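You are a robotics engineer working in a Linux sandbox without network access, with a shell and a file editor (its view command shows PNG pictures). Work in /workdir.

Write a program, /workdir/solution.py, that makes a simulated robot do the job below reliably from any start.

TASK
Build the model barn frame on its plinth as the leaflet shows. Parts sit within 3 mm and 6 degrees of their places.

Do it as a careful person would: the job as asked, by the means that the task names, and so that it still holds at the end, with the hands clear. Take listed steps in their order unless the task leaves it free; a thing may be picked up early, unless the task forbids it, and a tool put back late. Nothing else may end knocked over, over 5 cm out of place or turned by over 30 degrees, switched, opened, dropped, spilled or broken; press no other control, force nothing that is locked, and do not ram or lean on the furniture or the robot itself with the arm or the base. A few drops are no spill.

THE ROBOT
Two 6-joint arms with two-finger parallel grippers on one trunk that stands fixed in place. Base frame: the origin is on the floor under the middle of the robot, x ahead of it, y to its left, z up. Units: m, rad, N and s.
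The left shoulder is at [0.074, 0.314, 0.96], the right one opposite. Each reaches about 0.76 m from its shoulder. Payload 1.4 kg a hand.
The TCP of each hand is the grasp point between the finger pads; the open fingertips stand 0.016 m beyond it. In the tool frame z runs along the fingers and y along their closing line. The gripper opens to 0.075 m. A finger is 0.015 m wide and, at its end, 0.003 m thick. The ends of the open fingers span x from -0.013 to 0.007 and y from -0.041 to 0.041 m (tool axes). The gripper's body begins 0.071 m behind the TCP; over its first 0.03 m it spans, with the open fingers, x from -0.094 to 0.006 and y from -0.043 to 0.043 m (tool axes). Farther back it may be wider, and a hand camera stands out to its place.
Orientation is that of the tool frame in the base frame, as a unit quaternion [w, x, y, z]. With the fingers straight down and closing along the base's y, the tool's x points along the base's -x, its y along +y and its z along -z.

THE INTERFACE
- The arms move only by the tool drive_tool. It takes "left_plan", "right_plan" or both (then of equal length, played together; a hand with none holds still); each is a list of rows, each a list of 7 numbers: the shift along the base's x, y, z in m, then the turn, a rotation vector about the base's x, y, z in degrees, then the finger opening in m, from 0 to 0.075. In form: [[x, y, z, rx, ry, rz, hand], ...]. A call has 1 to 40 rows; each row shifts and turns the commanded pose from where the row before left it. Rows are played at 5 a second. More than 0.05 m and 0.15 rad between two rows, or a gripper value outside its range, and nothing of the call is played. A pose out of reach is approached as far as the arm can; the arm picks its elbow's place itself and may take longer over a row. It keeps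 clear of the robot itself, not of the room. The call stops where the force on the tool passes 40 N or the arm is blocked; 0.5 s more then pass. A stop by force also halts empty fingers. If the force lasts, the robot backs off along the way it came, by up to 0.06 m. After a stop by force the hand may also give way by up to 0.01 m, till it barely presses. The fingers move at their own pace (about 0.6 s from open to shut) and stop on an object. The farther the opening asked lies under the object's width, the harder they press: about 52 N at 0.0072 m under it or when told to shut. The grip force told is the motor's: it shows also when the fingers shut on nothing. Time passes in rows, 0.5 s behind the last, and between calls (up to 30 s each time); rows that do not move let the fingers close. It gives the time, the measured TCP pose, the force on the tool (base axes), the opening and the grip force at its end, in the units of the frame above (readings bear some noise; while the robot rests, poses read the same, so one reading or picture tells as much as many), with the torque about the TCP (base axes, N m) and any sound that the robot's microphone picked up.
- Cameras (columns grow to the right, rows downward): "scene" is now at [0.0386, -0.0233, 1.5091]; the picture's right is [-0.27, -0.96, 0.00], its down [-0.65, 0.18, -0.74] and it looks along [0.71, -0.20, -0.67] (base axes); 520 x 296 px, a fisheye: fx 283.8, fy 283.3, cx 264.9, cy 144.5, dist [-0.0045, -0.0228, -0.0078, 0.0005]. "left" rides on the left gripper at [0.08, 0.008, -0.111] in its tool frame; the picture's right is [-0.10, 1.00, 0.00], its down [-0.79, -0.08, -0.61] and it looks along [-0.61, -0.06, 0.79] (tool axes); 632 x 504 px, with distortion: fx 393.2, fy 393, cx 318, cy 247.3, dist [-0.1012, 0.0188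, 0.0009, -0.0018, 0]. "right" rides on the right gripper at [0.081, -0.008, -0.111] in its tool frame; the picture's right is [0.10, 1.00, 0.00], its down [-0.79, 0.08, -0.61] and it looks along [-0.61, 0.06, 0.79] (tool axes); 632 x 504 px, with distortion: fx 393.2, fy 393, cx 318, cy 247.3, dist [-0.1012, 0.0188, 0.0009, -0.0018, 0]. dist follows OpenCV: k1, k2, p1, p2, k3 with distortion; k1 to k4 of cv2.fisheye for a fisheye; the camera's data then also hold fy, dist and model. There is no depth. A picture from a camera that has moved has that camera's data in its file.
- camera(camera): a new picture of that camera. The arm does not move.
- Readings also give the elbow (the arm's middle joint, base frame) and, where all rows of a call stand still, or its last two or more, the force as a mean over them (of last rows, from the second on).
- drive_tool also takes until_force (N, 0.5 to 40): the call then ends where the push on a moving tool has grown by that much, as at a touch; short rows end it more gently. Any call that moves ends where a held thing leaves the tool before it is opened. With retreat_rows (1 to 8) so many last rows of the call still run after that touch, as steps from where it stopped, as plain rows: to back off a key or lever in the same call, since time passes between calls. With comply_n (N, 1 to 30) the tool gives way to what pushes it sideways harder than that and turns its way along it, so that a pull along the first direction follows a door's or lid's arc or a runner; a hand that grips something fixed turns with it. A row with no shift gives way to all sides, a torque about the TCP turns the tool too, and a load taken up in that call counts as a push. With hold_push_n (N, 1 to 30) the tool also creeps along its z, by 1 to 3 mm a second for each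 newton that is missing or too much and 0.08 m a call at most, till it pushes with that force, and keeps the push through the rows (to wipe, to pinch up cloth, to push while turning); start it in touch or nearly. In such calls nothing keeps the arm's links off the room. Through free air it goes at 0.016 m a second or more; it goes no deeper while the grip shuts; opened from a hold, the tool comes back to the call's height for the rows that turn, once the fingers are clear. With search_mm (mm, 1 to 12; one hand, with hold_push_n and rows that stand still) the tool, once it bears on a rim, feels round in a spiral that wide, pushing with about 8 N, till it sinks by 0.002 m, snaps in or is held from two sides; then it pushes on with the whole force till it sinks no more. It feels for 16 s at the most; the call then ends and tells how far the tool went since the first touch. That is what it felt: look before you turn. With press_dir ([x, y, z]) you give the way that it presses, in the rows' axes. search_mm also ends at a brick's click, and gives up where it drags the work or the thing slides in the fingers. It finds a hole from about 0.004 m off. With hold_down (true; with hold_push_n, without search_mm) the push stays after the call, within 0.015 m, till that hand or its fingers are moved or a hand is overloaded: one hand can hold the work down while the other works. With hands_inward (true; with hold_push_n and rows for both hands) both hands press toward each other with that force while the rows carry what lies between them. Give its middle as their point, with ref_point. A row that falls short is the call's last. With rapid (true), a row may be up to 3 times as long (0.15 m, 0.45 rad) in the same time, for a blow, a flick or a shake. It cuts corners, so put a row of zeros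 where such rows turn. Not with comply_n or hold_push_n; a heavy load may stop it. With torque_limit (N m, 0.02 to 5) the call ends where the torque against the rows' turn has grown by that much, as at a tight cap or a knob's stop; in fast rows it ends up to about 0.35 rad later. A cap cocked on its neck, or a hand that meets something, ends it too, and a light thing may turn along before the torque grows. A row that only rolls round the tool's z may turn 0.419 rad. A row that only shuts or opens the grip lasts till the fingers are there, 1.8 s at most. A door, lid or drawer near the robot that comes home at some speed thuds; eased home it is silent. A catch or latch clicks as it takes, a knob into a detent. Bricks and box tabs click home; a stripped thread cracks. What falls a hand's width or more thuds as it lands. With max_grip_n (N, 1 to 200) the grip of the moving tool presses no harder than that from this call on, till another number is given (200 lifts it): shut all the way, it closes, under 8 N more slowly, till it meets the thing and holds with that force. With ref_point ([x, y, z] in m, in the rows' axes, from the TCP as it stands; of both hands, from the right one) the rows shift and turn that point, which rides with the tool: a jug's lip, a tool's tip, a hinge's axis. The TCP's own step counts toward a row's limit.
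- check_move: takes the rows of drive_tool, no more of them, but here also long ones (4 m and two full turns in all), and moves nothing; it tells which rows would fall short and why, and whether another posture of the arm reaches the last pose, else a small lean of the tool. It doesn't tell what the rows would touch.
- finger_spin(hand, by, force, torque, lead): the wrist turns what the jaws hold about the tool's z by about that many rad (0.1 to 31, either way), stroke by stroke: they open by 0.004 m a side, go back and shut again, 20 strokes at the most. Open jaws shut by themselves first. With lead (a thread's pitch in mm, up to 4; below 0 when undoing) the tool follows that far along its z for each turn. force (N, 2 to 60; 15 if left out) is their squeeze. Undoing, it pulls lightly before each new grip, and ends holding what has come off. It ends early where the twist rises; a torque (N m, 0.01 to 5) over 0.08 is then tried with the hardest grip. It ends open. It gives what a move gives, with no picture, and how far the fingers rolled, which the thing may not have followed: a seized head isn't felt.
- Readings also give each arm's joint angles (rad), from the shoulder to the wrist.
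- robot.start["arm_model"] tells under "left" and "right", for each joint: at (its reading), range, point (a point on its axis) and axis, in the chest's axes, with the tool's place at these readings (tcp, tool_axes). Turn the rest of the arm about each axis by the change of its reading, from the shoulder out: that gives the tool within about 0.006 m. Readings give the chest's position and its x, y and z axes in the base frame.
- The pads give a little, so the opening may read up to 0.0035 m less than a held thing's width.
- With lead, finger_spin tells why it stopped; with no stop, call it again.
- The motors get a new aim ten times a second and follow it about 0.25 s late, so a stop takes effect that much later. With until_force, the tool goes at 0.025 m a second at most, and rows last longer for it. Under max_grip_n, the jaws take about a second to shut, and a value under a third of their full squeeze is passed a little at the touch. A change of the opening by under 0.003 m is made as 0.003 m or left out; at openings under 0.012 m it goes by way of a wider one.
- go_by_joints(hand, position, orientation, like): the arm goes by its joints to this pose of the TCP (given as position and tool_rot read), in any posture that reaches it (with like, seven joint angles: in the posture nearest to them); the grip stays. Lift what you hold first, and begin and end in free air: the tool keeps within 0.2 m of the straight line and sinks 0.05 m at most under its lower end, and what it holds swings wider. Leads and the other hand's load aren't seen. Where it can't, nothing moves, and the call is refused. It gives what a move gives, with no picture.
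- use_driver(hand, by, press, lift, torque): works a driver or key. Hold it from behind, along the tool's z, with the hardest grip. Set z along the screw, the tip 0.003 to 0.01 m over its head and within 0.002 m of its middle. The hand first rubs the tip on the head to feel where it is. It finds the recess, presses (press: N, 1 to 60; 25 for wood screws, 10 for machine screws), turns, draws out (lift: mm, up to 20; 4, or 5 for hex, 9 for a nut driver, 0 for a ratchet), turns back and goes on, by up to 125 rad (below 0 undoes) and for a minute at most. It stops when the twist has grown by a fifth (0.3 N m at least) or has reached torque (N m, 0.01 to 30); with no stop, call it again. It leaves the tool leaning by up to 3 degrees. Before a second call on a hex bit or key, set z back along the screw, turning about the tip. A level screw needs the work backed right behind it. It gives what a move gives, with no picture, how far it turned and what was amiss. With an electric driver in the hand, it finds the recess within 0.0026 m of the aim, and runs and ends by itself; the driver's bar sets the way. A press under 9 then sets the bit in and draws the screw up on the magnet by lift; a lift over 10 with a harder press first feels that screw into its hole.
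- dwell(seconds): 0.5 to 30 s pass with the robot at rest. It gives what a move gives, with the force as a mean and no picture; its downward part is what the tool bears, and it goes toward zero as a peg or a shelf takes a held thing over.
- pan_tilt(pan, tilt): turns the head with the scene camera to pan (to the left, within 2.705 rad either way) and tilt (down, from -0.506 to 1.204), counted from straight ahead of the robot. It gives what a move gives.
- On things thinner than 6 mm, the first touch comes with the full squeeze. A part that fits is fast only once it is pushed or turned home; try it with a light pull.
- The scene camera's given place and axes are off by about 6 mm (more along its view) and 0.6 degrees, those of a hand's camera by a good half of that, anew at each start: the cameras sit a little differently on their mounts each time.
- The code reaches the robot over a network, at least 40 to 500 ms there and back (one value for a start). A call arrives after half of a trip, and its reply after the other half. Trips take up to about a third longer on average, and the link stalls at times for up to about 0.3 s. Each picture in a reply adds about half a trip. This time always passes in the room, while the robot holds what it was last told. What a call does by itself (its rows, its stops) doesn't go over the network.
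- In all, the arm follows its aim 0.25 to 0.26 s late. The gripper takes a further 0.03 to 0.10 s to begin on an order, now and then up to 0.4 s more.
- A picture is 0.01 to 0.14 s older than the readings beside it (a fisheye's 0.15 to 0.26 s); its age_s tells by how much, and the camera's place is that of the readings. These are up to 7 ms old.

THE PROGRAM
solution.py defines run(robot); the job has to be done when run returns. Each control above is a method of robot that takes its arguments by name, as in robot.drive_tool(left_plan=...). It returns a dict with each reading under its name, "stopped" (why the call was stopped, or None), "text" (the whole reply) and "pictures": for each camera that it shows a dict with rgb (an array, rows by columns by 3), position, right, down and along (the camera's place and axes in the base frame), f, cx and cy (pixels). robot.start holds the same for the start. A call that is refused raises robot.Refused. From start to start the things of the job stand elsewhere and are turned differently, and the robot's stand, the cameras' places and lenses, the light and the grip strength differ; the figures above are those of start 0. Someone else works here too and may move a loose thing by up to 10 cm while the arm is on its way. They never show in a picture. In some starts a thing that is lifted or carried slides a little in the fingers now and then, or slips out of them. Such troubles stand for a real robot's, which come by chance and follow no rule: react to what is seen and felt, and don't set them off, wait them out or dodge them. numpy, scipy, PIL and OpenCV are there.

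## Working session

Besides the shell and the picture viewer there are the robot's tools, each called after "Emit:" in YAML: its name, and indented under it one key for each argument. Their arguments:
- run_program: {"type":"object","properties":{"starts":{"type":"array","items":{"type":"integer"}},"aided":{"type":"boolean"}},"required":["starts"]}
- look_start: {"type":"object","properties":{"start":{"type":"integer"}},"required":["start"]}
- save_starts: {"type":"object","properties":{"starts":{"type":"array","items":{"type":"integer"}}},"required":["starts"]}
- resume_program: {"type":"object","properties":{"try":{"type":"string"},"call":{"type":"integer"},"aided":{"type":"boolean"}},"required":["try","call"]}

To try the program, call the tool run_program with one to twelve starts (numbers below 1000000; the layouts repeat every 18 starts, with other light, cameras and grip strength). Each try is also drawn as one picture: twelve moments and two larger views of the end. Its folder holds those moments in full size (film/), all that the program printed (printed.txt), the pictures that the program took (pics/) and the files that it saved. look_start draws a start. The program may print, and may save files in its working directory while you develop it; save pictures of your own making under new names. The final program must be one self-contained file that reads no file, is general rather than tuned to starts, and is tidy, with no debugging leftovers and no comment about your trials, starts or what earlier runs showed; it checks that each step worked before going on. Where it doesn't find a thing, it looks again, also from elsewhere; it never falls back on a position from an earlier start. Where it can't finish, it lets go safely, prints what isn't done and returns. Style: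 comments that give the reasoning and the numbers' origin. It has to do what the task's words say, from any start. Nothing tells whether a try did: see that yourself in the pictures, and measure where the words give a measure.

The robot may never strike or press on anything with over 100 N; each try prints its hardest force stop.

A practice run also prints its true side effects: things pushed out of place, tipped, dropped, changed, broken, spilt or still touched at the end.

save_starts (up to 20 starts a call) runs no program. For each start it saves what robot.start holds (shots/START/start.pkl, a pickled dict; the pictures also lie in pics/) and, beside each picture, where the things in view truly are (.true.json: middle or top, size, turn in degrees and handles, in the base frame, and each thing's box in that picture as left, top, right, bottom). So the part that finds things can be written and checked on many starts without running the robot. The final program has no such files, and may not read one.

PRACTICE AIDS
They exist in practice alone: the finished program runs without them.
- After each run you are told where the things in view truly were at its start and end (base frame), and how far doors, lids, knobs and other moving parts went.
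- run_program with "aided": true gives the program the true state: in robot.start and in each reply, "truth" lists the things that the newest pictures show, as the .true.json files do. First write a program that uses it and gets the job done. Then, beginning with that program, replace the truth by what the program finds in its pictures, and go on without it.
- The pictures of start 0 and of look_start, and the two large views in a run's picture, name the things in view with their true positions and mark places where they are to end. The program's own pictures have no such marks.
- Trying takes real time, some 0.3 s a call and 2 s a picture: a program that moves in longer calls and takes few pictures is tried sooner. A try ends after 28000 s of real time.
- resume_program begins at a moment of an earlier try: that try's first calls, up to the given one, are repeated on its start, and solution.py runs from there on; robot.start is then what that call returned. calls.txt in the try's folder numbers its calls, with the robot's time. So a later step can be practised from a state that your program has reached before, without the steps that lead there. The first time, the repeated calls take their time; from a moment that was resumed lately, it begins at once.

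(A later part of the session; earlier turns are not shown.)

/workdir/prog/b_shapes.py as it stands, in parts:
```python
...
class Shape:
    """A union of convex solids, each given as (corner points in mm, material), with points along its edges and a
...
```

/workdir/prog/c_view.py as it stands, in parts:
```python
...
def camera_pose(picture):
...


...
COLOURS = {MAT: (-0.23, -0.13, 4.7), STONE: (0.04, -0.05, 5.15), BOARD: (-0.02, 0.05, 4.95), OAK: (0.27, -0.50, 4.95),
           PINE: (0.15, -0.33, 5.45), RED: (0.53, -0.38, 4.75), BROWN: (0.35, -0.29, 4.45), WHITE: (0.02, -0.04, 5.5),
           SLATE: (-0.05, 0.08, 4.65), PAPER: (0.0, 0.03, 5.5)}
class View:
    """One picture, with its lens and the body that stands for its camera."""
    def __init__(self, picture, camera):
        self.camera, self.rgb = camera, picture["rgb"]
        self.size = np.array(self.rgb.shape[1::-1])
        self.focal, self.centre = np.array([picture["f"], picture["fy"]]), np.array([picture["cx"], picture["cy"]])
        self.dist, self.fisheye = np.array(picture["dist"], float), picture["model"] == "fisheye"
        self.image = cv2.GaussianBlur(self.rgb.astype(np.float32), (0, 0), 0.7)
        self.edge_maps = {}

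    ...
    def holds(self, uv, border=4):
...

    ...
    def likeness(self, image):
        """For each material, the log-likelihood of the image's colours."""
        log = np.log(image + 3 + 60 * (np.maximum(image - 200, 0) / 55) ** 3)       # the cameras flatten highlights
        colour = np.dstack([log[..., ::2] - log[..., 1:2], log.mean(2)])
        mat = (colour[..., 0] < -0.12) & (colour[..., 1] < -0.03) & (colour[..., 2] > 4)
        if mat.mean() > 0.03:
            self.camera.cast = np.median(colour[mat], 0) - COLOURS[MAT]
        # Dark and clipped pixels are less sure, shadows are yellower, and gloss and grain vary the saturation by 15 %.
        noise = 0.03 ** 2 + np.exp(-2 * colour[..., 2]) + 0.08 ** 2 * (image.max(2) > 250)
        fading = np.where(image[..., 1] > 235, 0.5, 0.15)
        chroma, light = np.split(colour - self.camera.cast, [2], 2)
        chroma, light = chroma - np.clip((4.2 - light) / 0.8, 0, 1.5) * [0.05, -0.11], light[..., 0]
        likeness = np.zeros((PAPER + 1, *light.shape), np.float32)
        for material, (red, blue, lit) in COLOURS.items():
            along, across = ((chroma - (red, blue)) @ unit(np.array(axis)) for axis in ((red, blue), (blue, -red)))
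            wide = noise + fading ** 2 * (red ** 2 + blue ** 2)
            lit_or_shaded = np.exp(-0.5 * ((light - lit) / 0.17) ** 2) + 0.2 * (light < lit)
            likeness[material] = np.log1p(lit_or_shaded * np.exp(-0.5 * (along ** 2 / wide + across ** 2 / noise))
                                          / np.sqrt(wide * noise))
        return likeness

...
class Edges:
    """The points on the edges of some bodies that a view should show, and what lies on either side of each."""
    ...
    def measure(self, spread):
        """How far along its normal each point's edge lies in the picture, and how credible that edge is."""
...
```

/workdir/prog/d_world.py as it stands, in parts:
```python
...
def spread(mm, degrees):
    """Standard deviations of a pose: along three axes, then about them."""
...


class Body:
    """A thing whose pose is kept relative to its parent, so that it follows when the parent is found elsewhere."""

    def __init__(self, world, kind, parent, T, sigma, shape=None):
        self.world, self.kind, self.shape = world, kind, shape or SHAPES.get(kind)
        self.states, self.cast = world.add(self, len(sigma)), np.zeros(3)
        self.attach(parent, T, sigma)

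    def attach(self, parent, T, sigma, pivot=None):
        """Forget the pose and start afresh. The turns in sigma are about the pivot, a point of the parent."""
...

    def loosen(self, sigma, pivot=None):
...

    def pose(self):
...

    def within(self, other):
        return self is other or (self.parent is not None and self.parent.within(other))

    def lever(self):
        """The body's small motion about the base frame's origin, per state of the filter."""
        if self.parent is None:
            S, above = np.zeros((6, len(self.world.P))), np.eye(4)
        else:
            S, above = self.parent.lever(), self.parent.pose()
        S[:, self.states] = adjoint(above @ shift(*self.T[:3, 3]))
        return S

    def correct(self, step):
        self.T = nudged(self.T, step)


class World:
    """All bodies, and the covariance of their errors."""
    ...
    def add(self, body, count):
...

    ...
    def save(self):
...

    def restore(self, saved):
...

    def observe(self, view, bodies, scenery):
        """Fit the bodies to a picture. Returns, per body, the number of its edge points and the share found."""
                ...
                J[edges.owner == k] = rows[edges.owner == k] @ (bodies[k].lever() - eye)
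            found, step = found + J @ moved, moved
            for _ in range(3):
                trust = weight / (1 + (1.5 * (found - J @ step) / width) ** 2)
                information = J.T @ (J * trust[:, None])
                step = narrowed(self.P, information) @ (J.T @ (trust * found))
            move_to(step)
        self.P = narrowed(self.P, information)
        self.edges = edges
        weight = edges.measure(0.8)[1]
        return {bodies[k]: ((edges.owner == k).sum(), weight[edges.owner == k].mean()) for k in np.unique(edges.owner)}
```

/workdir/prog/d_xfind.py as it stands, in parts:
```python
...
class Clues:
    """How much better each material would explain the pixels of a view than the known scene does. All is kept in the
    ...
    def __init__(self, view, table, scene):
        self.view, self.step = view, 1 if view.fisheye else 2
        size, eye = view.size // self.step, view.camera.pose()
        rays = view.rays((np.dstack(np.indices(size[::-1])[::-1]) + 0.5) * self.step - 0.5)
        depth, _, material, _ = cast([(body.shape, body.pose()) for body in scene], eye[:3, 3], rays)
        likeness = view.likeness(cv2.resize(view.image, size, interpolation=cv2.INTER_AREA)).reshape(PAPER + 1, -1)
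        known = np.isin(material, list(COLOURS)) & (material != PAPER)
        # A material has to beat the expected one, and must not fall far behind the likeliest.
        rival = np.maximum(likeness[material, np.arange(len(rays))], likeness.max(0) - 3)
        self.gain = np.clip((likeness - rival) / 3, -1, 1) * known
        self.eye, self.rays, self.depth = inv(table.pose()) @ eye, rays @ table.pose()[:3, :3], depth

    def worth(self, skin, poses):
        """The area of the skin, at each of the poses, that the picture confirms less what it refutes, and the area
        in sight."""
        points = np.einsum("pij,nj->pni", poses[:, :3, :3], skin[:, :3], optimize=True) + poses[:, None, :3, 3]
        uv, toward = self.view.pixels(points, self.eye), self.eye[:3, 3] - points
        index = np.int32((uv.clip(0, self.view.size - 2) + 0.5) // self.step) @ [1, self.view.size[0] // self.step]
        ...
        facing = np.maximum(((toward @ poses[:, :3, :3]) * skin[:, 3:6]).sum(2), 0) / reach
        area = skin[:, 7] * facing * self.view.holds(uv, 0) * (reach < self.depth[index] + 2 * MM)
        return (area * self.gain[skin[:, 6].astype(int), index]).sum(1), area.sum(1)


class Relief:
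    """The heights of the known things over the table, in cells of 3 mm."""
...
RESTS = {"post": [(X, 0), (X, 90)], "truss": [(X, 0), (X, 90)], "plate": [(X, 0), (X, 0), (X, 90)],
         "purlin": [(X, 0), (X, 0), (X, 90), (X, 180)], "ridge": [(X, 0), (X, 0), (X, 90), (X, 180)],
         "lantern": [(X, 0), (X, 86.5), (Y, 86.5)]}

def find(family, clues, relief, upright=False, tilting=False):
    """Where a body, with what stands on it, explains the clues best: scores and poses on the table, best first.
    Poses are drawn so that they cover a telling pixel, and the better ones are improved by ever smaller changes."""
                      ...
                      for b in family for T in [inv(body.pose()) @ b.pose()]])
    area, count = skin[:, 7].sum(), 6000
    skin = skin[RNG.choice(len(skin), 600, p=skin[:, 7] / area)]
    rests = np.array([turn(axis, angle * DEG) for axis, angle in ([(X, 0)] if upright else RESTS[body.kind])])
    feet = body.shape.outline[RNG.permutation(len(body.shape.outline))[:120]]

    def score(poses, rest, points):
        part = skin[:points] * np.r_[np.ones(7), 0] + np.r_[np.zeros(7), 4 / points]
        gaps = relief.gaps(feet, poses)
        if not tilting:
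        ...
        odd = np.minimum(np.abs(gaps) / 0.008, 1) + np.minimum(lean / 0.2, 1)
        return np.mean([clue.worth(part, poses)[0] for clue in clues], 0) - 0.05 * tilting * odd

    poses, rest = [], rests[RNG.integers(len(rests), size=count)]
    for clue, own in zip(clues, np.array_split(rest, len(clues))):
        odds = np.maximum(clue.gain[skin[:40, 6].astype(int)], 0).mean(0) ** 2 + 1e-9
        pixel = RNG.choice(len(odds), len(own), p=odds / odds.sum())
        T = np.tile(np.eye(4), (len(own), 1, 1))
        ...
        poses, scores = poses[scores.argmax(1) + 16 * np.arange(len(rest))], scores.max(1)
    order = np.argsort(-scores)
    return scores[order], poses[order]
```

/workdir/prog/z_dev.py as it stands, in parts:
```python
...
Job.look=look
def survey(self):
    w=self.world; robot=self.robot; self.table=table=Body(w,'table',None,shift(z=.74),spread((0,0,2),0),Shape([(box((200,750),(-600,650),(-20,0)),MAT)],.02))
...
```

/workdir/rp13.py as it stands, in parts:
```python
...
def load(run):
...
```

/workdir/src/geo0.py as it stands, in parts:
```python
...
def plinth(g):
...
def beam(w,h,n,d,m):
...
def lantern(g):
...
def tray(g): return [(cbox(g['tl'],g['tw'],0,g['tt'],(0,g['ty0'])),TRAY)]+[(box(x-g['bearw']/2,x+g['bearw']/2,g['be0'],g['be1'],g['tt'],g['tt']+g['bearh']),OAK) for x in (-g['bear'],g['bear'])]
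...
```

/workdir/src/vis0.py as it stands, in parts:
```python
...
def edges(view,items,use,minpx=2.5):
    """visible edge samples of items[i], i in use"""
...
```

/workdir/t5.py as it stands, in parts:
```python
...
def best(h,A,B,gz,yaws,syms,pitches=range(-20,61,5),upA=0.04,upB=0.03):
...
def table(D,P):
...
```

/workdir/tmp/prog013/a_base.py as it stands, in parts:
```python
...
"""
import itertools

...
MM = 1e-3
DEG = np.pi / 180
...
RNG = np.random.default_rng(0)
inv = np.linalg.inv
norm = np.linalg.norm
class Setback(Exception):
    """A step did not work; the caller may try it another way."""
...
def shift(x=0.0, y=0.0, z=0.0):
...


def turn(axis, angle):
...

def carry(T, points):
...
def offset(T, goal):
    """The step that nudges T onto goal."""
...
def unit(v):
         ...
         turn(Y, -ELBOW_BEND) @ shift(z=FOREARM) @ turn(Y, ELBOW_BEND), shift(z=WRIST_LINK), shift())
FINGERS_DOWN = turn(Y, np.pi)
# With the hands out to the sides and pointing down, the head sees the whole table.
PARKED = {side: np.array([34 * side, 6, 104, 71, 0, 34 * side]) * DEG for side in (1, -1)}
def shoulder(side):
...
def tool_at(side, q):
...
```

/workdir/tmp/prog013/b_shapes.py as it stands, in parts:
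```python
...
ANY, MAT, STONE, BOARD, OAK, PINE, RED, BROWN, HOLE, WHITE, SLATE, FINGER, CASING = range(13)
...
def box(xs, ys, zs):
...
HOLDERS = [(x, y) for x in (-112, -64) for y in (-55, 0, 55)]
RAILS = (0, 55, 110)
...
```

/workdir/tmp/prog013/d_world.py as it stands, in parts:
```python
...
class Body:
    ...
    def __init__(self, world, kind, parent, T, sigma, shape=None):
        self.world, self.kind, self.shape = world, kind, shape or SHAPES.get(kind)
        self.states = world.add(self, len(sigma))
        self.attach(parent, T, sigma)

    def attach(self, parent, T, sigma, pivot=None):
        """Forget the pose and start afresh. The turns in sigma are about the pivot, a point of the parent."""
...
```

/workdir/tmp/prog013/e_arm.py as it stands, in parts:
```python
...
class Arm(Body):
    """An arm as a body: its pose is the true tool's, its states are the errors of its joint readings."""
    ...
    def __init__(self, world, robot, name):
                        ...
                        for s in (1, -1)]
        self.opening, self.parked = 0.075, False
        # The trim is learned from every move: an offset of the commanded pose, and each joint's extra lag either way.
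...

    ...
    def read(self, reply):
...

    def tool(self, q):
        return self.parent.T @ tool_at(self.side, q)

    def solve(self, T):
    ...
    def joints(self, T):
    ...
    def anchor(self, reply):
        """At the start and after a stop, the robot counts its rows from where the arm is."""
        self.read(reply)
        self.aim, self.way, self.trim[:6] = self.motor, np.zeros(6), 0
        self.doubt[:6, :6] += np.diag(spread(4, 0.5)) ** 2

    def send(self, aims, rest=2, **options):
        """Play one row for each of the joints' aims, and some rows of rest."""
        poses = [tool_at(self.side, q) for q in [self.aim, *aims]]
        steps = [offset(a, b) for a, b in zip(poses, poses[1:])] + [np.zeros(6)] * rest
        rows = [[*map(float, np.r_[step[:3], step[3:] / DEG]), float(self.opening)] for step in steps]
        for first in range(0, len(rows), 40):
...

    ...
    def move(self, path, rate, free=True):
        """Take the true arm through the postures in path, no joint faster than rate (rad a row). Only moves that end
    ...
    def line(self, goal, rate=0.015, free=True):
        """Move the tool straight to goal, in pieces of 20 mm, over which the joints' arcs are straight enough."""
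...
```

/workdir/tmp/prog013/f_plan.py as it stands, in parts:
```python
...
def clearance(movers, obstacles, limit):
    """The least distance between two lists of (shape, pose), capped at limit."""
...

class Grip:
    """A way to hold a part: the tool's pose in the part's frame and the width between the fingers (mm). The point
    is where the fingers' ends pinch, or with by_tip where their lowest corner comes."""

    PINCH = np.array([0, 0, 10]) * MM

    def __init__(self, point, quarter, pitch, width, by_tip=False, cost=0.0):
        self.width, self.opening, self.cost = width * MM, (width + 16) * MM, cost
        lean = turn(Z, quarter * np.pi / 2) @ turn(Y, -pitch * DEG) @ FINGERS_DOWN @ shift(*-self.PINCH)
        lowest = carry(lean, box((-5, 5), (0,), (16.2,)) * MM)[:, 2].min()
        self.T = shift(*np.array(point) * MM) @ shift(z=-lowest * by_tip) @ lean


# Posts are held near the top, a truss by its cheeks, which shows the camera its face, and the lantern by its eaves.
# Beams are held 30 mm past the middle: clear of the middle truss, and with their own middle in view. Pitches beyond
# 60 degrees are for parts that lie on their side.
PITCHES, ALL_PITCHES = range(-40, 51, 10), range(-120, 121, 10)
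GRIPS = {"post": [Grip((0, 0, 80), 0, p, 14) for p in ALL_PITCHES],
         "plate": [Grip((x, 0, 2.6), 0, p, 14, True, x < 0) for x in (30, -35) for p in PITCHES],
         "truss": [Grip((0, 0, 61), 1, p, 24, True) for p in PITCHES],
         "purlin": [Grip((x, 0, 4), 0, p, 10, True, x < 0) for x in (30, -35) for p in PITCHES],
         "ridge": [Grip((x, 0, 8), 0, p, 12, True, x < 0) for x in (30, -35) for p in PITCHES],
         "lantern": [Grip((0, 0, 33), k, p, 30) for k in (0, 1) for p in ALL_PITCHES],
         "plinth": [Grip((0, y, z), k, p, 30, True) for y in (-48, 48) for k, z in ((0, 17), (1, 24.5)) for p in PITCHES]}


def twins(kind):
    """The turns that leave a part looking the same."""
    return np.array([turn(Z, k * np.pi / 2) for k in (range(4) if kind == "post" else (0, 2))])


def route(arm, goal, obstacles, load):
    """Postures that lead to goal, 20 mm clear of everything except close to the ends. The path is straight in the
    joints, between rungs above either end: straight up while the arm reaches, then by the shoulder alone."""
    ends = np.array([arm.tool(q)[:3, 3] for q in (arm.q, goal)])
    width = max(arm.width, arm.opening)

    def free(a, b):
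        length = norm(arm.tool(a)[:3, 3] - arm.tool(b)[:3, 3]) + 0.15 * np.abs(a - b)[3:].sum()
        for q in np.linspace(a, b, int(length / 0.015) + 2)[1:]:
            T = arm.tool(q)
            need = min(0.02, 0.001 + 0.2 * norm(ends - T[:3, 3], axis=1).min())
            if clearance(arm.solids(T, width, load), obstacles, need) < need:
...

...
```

```bash
cd /workdir; python3 - <<'E'
p='/workdir/prog/d_xfind.py'; s=open(p).read()
s=s.replace('''        known = np.isin(material, list(COLOURS)) & (material != PAPER)
''','''        # The table's rim, the leaflet's drawings and the hands would only mislead.
        known = np.uint8(np.isin(material, list(COLOURS)) & (material != PAPER)).reshape(size[::-1])
        known = cv2.erode(known, np.ones((7, 7))).ravel()
''')
s=s.replace('''        """The area of the skin, at each of the poses, that the picture confirms less what it refutes, and the area
        in sight."""''','''        """The picture's area that confirms the skin at each of the poses, less the area that refutes it."""''')
s=s.replace('''        area = skin[:, 7] * facing * self.view.holds(uv, 0) * (reach < self.depth[index] + 2 * MM)
        return (area * self.gain[skin[:, 6].astype(int), index]).sum(1), area.sum(1)
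''','''        area = facing * (self.eye[2, 3] / reach) ** 2 * self.view.holds(uv, 0) * (reach < self.depth[index] + 2 * MM)
        # On average a quarter of a body's skin faces the eye, so a perfect match is worth about 1.
        return 4 * (area * self.gain[skin[:, 6].astype(int), index]).mean(1)
''')
s=s.replace('''def find(family, clues, relief, upright=False, tilting=False):''','''def find(family, clues, relief, near, radius, upright=False, tilting=False):''')
s=s.replace('''    area, count = skin[:, 7].sum(), 6000
    skin = skin[RNG.choice(len(skin), 600, p=skin[:, 7] / area)]
''','''    skin = skin[RNG.choice(len(skin), 600, p=skin[:, 7] / skin[:, 7].sum())]
''')
s=s.replace('''        part = skin[:points] * np.r_[np.ones(7), 0] + np.r_[np.zeros(7), 4 / points]
''','')
s=s.replace('''        return np.mean([clue.worth(part, poses)[0] for clue in clues], 0) - 0.05 * tilting * odd
''','''        far = (norm(poses[:, :2, 3] - near[:2], axis=1) / radius) ** 2
        return np.mean([clue.worth(skin[:points], poses) for clue in clues], 0) - 0.04 * (tilting * odd + far)
''')
s=s.replace("size=count)]","size=6000)]")
s=s.replace('''        odds = np.maximum(clue.gain[skin[:40, 6].astype(int)], 0).mean(0) ** 2 + 1e-9
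''','''        far = norm((clue.eye[:3, 3] + clue.depth[:, None] * clue.rays - near)[:, :2], axis=1) / radius
        odds = (np.maximum(clue.gain[skin[:40, 6].astype(int)], 0).mean(0) ** 2 + 1e-6) / (1 + far ** 4)
''')
s+='''

def mat_corners(view, height):
    """The corners of the green mat that covers the table, in mm."""
    likeness = view.likeness(view.image)
    mat = cv2.morphologyEx(np.uint8((likeness.argmax(0) == MAT) & (likeness[MAT] > 2)), cv2.MORPH_OPEN, np.ones((5, 5)))
    _, labels, stats, _ = cv2.connectedComponentsWithStats(mat)
    pixels = np.argwhere((mat > 0) & (stats[labels, cv2.CC_STAT_AREA] > 2000))
    if len(pixels) < 10000:
        raise Setback("the table is not in sight")
    rays, eye = view.rays(pixels[:, ::-1]), view.camera.pose()[:3, 3]
    return cv2.boxPoints(cv2.minAreaRect(np.float32((eye + rays * (height - eye[2]) / rays[:, 2:])[:, :2] / MM)))


def table_shape(corners):
    return Shape([([(x, y, z) for x, y in corners for z in (-20, 0)], MAT)], spacing=0.02)
'''
open(p,'w').write(s)
p='/workdir/prog/c_view.py'; s=open(p).read()
s=s.replace("fading = np.where(image[..., 1] > 235, 0.5, 0.15)","fading = np.where(image[..., 1] > 235, 0.5, 0.25 if self.fisheye else 0.15)")
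open(p,'w').write(s)

p='/workdir/prog/d_world.py'; s=open(p).read()
s=s.replace('''        self.states, self.cast = world.add(self, len(sigma)), np.zeros(3)
''','''        self.states = world.add(self, len(sigma))
        # A camera's colour cast; the pictures in a row that missed a thing; whether it has to be searched for.
        self.cast, self.misses, self.lost = np.zeros(3), 0, False
''')
s=s.replace('''    def within(self, other):''','''    def middle(self):
        return carry(self.pose(), self.shape.middle)

    def within(self, other):''')
s=s.replace("        self.edges = edges\n","")
open(p,'w').write(s)

p='/workdir/prog/e_arm.py'; s=open(p).read()
s=s.replace('''        return S



    def solids''','''        return S

    def solids''')
s=s.replace('''        poses = [tool_at(self.side, q) for q in [self.aim, *aims]]
        steps = [offset(a, b) for a, b in zip(poses, poses[1:])] + [np.zeros(6)] * rest
''','''        poses, steps = [tool_at(self.side, q) for q in [self.aim, *aims]], []
        for step in map(offset, poses, poses[1:]):
            count = int(max(norm(step[:3]) / 0.045, norm(step[3:]) / 0.145)) + 1       # a row's limits
            steps += [step / count] * count
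        steps += [np.zeros(6)] * rest
''')
s=s.replace('''        self.read(reply)

    def trim_terms''','''        self.read(reply)
        if self.held and self.opening == 0 and self.width < 4 * MM:
            raise Setback(f"the {self.held.kind} has left the fingers")

    def trim_terms''')
open(p,'w').write(s)

p='/workdir/prog/f_plan.py'; s=open(p).read()
s='\n\n'+s.lstrip('\n')
i=s.index('class Grip:'); j=s.index('def twins(')
s=s[:i]+'''class Grip:
    """A way to hold a part: the tool's pose in the part's frame and the width between the fingers (mm). The point
    is where the fingers' ends pinch, or with by_tip where their lowest corner comes."""

    PINCH = np.array([0, 0, 10]) * MM

    def __init__(self, point, quarter, pitch, width, by_tip=False, cost=0.0):
        self.width, self.cost = width * MM, cost
        lean = turn(Y, -pitch * DEG) @ FINGERS_DOWN @ shift(*-self.PINCH)
        lowest = carry(lean, box((-5, 5), (0,), (16.2,)) * MM)[:, 2].min()
        # Steep pitches serve parts that lie on their side; 3.7 mm less depth keeps the fingertips off the table.
        shy = -3.7 * MM * np.sign(pitch) * (abs(pitch) >= 45)
        self.T = shift(*np.array(point) * MM) @ turn(Z, quarter * np.pi / 2) @ shift(shy, 0, -lowest * by_tip) @ lean


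def beam_grips(width, tip):
    """Best 30 mm past the middle: clear of the middle truss, and with the beam's own middle in view. The others are
    for when the arm does not reach that far, or something lies beside the beam."""
    return [Grip((x, 0, tip + higher), 0, pitch, width, True, cost + higher) for pitch in PITCHES
            for x, cost in ((30, 0), (-35, 1), (65, 3), (-60, 4)) for higher in (0, 3)]


# Posts are held near the top, a truss by its cheeks, which shows the camera its face, and the lantern by its eaves.
PITCHES = list(range(-40, 41, 10))
STEEP = PITCHES + [sign * pitch for sign in (1, -1) for pitch in (45, 50, 55, 60, 75, 90, 105, 120)]
GRIPS = {"post": [Grip((0, 0, 80), 0, pitch, 14) for pitch in STEEP],
         "plate": beam_grips(14, 2.6), "purlin": beam_grips(10, 4), "ridge": beam_grips(12, 8),
         "truss": [Grip((0, 0, 61), 1, pitch, 24, abs(pitch) < 70) if abs(pitch) < 70 else Grip((0, 0, 67), 1, pitch, 24)
                   for pitch in STEEP],
         "lantern": [Grip((0, 0, 33), k, pitch, 30) for k in (0, 1) for pitch in STEEP],
         "plinth": [Grip((0, y, z), k, pitch, 30, True) for y in (-48, 48) for k, z in ((0, 17), (1, 24.5))
                    for pitch in PITCHES]}


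'''+s[j:]
s=s.replace("Grip((0, 0, 61), 1, pitch, 24, abs(pitch) < 70) if","Grip((0, 0, 61), 1, pitch, 24, True) if")
s=s.replace('''    width = max(arm.width, arm.opening)
''','''    width = max(arm.width, arm.opening)
    # The hand may start in touch with something, and then only must not get deeper into it.
    slack = np.array([clearance(arm.solids(arm.pose(), width, load), obstacles, 2 * MM) - 1 * MM, 1 * MM])
''')
s=s.replace("need = min(0.02, 0.001 + 0.2 * norm(ends - T[:3, 3], axis=1).min())","need = min(0.02, (slack + 0.2 * norm(ends - T[:3, 3], axis=1)).min())")
open(p,'w').write(s)
E
cat > prog/g_scene.py <<'E'


# -------------------------------------------------------------------------------------------------- the scene

TABLE_HEIGHT = 0.74
# Where a thing is modelled rightly, 60 to 90 % of its edge points are found in a picture, and under half only in the
# deepest shadow. Fewer than 60 points tell too little.
FAIR_SHARE, POOR_SHARE, ENOUGH_POINTS = 0.5, 0.35, 60


class Scene:
    """What is known of the things on the table, and the looking that keeps it true."""

    def __init__(self, robot):
        self.robot, self.world = robot, World()
        self.arms = [Arm(self.world, robot, name) for name in ("left", "right")]
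        self.table = Body(self.world, "table", None, shift(z=TABLE_HEIGHT), spread(0, 0),
                          table_shape([(x, y) for x in (200, 2000) for y in (-800, 800)]))
        self.head = Body(self.world, "camera", None, np.eye(4), spread(0, 0))
        self.things, self.parts, self.scenery = [], [], [self.table]
        self.failures, self.lantern_votes = [], 0

    # ---- moving

    def obstacles(self, but=None):
        return [(body.shape, body.pose()) for body in self.scenery + self.things if body is not but]

    def drive(self, arm, posture):
        other = self.arms[arm.side > 0]
        obstacles = self.obstacles(arm.held) + other.solids(other.pose(), other.width, other.load())
        arm.move(route(arm, posture, obstacles, arm.load()), 0.1)

    def park(self, arm):
        if not arm.parked:
            self.drive(arm, PARKED[arm.side])
            arm.parked = True

    def travel(self, arm, T):
        """Only one arm at a time works over the table."""
        self.park(self.arms[arm.side > 0])
        arm.parked = False
        self.drive(arm, arm.joints(T))

    def effort(self, arm, tools):
        """How awkward tool poses are, with the 35 mm above them that the approach needs. It is infinite out of reach,
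        and where the hand leans so far that its camera would meet the table. What has failed before counts more."""
        margin = np.minimum(arm.solve(tools)[1], arm.solve(shift(z=0.035) @ tools)[1] + 0.03)
        lean = np.arccos(np.clip(-tools[..., 2, 2], -1, 1))
        fine = (margin > 0.07) & (lean < 62 * DEG) & ((tools @ arm.camera.T)[..., 2, 3] > TABLE_HEIGHT + 0.04)
        effort = np.where(fine, 0.15 / np.maximum(margin, 0.07) + (lean / (35 * DEG)) ** 2, np.inf)
        for culprit, T in self.failures:
            if culprit is arm:
                effort = effort + 6 * (norm((tools - T) * [1, 1, 1, 15], axis=(-2, -1)) < 0.4)
        return effort

    # ---- seeing

    def in_view(self):
        """The things whose edges are matched, and those that only hide them."""
        hands = [body for arm in self.arms for body in (arm, *arm.fingers)]
        return [body for body in self.things if not body.lost], self.scenery + hands

    def clues(self, view):
        return Clues(view, self.table, sum(self.in_view(), []))

    def overview(self):
        for arm in self.arms:
            self.park(arm)
        return View(self.robot.camera(camera="scene")["pictures"]["scene"], self.head)

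    def look(self, arm):
        """Take a picture with a hand and fit the scene to it. What fits badly gets the chance to have moved."""
        view = View(self.robot.camera(camera=arm.name)["pictures"][arm.name], arm.camera)
        things, others = self.in_view()
        bodies, others = things + arm.fingers, [body for body in others if body not in arm.fingers]
        before = self.world.save()
        fits = self.world.observe(view, bodies, others)
        plain = self.world.save()
        poor = [body for body in things if fits[body].count >= ENOUGH_POINTS and fits[body].share < FAIR_SHARE]
        movers = [body for body in poor if body.parent not in poor]
        while movers:
            self.world.restore(before)
            for body in movers:
                self.unsettle(body)
            refits = self.world.observe(view, bodies, others)
            moved = [body for body in movers if refits[body].share > max(FAIR_SHARE, fits[body].share + 0.12)]
            if moved == movers:
                fits = refits
                break
            self.world.restore(plain)
            movers = moved
        for body in things:
            if fits[body].count >= ENOUGH_POINTS:
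                body.misses = body.misses + 1 if fits[body].share < POOR_SHARE else body.misses * (fits[body].share < 0.45)
                if body.kind == "lantern" and not body.misses:
                    self.check_saddle(body, view)
        return view

    def unsettle(self, body):
        """A held part slides and turns only along the fingers' faces, and a board only along the table."""
        if body.parent in self.arms:
            body.loosen(spread((3, 0.3, 3), (1.5, 7, 1.5)), Grip.PINCH)
        else:
            body.loosen(spread((5, 5, 3), (3, 3, 4)) if body in self.parts else spread((10, 10, 0), (0, 0, 4)))

    def check_saddle(self, lantern, view):
        """A quarter turn changes nothing of the lantern but the way its saddle runs, so every picture votes on that."""
        others = [body for body in sum(self.in_view(), []) if body is not lantern]
        for sign in (1, -1):
            self.lantern_votes += sign * (Edges(view, [lantern], others).measure(0.8)[1] - 0.4).sum()
            lantern.T = lantern.T @ turn(Z, sign * np.pi / 2)
        if self.lantern_votes < 0:
            lantern.T, self.lantern_votes = lantern.T @ turn(Z, np.pi / 2), -self.lantern_votes

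    def inspect(self, point, seen, arms=None):
        """Look at a point from 0.27 m, from the easiest direction that is not yet among those seen."""
        options = []
        for arm, swing, pitch in itertools.product(arms or self.arms, range(-120, 121, 20), range(-10, 51, 10)):
            # The fingers hide the picture's middle, so the point is put 22 degrees off their line.
            T = shift(*point) @ turn(Z, swing * DEG) @ turn(Y, -pitch * DEG) @ FINGERS_DOWN
            T = T @ shift(*-(arm.camera.T[:3, 3] + 0.27 * np.array([-np.sin(22 * DEG), 0, np.cos(22 * DEG)])))
            alike = sum(np.exp(-(norm(carry(T, arm.camera.T[:3, 3]) - eye) / 0.12) ** 2) for eye in seen)
            options.append((self.effort(arm, T) + 5 * alike + 0.5 * arm.parked + 3 * bool(arm.held), arm, T))
        for cost, arm, T in sorted(options, key=lambda option: option[0]):
            if cost < np.inf and clearance(arm.solids(T, WIDE_OPEN, arm.load()), self.obstacles(arm.held), 0.03) >= 0.03:
                arm.opening = 0 if arm.held else WIDE_OPEN
                self.travel(arm, T)
                seen.append(arm.camera.pose()[:3, 3])
                return self.look(arm)
        raise Setback("no hand can look there")

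    # ---- finding

    def family(self, body):
        return [body] + [other for other in self.things if other is not body and other.within(body)]

    def guess(self, body, clues, near, radius, upright=False):
        """Put the body where the clues point. Returns the best few poses on the table."""
        below = [other for other in self.things if not other.lost and not other.within(body)] if body in self.parts else []
        poses = find(self.family(body), clues, Relief(self.table, below), carry(inv(self.table.pose()), near), radius,
                     upright or body not in self.parts, len(clues) > 1 and body in self.parts)
        body.attach(self.table, poses[0], spread((3, 3, 0), (0, 0, 1.5)))
        return poses

    def survey(self):
        """Find everything in the head's picture, the large things first, and then let the hands make sure of it."""
        aim = self.robot.pan_tilt(pan=0.0, tilt=RNG.uniform(1.0, 1.1))
        view = self.overview()
        self.head.T = view.told_pose
        corners = mat_corners(view, TABLE_HEIGHT)
        back, centre = corners[:, 0] > corners[:, 0].mean(), np.r_[corners.mean(0) * MM, TABLE_HEIGHT]
        depth = unit(corners[back].mean(0) - corners[~back].mean(0))

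        def discover(kind, near, radius, load=(), upright=True):
            body = Body(self.world, kind, self.table, np.eye(4), spread(0, 0))
            self.parts += [body] * (kind in RESTS)
            clues = self.clues(view)
            self.things += [body] + [Body(self.world, name, body, T, spread((0.8, 0.8, 0.1), (0.1, 0.1, 0.6)))
                                     for name, T in load]
            self.guess(body, [clues], near, radius, upright)
            return body

        # The leaflet shows against the wall behind the table too. Beyond 0.78 m no hand reaches the table.
        self.table.shape = table_shape(corners + np.outer(back, depth) * 1500)
        self.scenery.append(discover("leaflet", centre, 1))
        self.things = []
        self.table.shape = table_shape(corners + np.outer(back * (780 - corners[:, 0]), depth))
        # The tray is square: only its plates tell which way round it lies.
        self.tray = discover("tray", centre, 1, [("plate", shift(0, y * MM, 17 * MM)) for y in (67, 111)])
        self.things = [self.tray]
        self.plinth = discover("plinth", centre, 1)
        self.rack = discover("rack", centre, 1, [("post", shift(x * MM, y * MM, 8 * MM)) for x, y in HOLDERS]
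                             + [("truss", shift(x * MM, 0, 8 * MM) @ turn(Z, np.pi / 2)) for x in RAILS])
        self.parts = self.family(self.rack)[1:]
        loose = [discover(kind, self.tray.middle(), 0.12, upright=kind != "lantern")
                 for kind in ("purlin", "purlin", "ridge", "plate", "plate", "lantern")]
        self.world.observe(view, *self.in_view())

        # The head's own error (6 mm and 0.6 degrees) shifts the whole table, and distorts it a little.
        self.head.loosen(spread(7, 0.6))
        self.table.loosen(spread((12, 12, 2), (0, 0, 0.6)), centre)
        for body in (self.tray, self.plinth, self.rack):
            body.loosen(spread((3, 3, 0), (0, 0, 1)))
        for body in loose:
            body.attach(self.tray, inv(self.tray.T) @ body.T, spread((3, 3, 2), (1.5, 1.5, 1.5)))
            body.misses, body.lost = 2, body.kind == "lantern"
        for arm in self.arms:
            board = min((self.rack, self.tray), key=lambda body: norm(body.middle() - shoulder(arm.side)))
            self.inspect(board.middle(), [], [arm])
        self.inspect(self.plinth.middle(), [])

    def verify(self, body):
        """Look right at a thing that pictures have missed, and search for it if it is not there."""
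        seen, body.misses = [], 0
        for _ in range(0 if body.lost else 2):
            self.inspect(body.middle(), seen)
            if not body.misses:
                return
        self.search(body)

    def search(self, body):
        """Guess from the head's picture, look at the guess with a hand, guess again from all pictures, and so on,
        until the edges in two pictures in a row agree with the guess."""
        near, seen, family = body.middle(), [], self.family(body)
        for member in family:
            member.lost = True
        view = self.overview()
        self.world.observe(view, *self.in_view())
        clues = [self.clues(view)]
        self.guess(body, clues, near, 0.08)
        for attempt in range(6):
            view = self.inspect(body.middle(), seen)
            if not body.lost and not body.misses:
                return
            for member in family:
                member.lost = True
            clues.append(self.clues(view))
            if self.adopt(body, view, self.guess(body, clues, near, 0.08 + 0.04 * attempt)):
                for member in family:
                    member.lost, member.misses = False, 1
        for member in family:
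            member.lost = True
        raise Setback(f"the {body.kind} cannot be found")

    def adopt(self, body, view, poses):
        """Keep that one of the poses which, once fitted, matches the view's edges best. Tells whether it is any good."""
        family = self.family(body)
        others = [other for other in sum(self.in_view(), []) if other not in family]
        sigma = spread(2.5, np.clip(0.2 / body.shape.radius, 2, 6)) * ([1] * 6 if body in self.parts else [1, 1, 0, 0, 0, 1])
        before, trials = self.world.save(), []
        for T in poses:
            body.attach(body.parent, T, sigma, carry(T, body.shape.middle))
            fit = self.world.observe(view, family, others)[body]
            trials.append((fit.count * (fit.share - POOR_SHARE), fit, self.world.save()))
            self.world.restore(before)
        _, fit, fitted = max(trials, key=lambda trial: trial[0])
        good = fit.count >= ENOUGH_POINTS and fit.share > 0.45
        if good:
            self.world.restore(fitted)
            self.lantern_votes *= body.kind != "lantern"
        return good
E
python3 - <<'E'
p='/workdir/prog/d_xfind.py'; s=open(p).read()
s=s.replace('''    order = np.argsort(-scores)
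    return scores[order], poses[order]
''','''    return poses[np.argsort(-scores)[:6]]
''').replace("explains the clues best: scores and poses on the table, best first.","explains the clues best: a few poses on the table, the best first.")
open(p,'w').write(s)
p='/workdir/prog/c_view.py'; s=open(p).read()
s=s.replace('''self.camera, self.rgb = camera, picture["rgb"]''','''self.camera, self.rgb, self.told_pose = camera, picture["rgb"], camera_pose(picture)''')
open(p,'w').write(s)
p='/workdir/prog/d_world.py'; s=open(p).read()
s=s.replace('''        return {bodies[k]: ((edges.owner == k).sum(), weight[edges.owner == k].mean()) for k in np.unique(edges.owner)}''',
'''        counts, sums = (np.bincount(edges.owner, w, len(bodies)) for w in (None, weight))
        return {body: Fit(count, found / max(count, 1)) for body, count, found in zip(bodies, counts, sums)}''')
s=s.replace('''class Body:''','''Fit = collections.namedtuple("Fit", "count share")


class Body:''',1)
open(p,'w').write(s)
p='/workdir/prog/a_base.py'; s=open(p).read()
s=s.replace("import itertools","import collections\nimport itertools")
s=s.replace("FINGERS_DOWN = turn(Y, np.pi)","FINGERS_DOWN, WIDE_OPEN = turn(Y, np.pi), 0.075")
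open(p,'w').write(s)
p='/workdir/prog/e_arm.py'; s=open(p).read()
s=s.replace('''    def tool(self, q):''','''    def load(self):
        return self.held and (self.held.shape, self.held.T)

    def tool(self, q):''').replace("self.opening, self.parked = 0.075, False","self.opening, self.parked, self.hold = WIDE_OPEN, False, None")
open(p,'w').write(s)
p='/workdir/prog/g_scene.py'; s=open(p).read()
s=s.replace("aim = self.robot.pan_tilt(pan=0.0, tilt=RNG.uniform(1.0, 1.1))","self.robot.pan_tilt(pan=0.0, tilt=tilt)").replace("def survey(self):","def survey(self, tilt):")
open(p,'w').write(s)
E
```

```text
(no output)
```

```bash
cd /workdir; ls; wc -l prog/*; cat mk.sh
```

```text
__pycache__
cl.py
crop.py
dv.py
g9.py
lay.py
mk.sh
ml.py
mont.py
pics
plot.py
prog
pv.py
rp.py
rp13.py
runs
shots
sn.py
solution.py
src
start0
t1.py
t10.py
t2.py
t3.py
t4.py
t5.py
t6.py
t7.py
t8.py
t9.py
tmp
tr.py
u1.py
u2.py
u3.py
u4.py
u5.py
u6.py
u7.py
v1.py
v10.py
v2.py
v3.py
v4.py
v5.py
v6.py
v7.py
v8.py
v9.py
  135 prog/a_base.py
  170 prog/b_shapes.py
  208 prog/c_view.py
  130 prog/d_world.py
  127 prog/d_xfind.py
  200 prog/e_arm.py
   88 prog/f_plan.py
  241 prog/g_scene.py
  280 prog/j_job.py
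   88 prog/z_dev.py
 1667 total
#!/bin/bash
cd /workdir; cat prog/[a-y]_*.py > solution.py; [ "$1" = final ] || cat prog/z_dev.py >> solution.py; python3 -m py_compile solution.py
```

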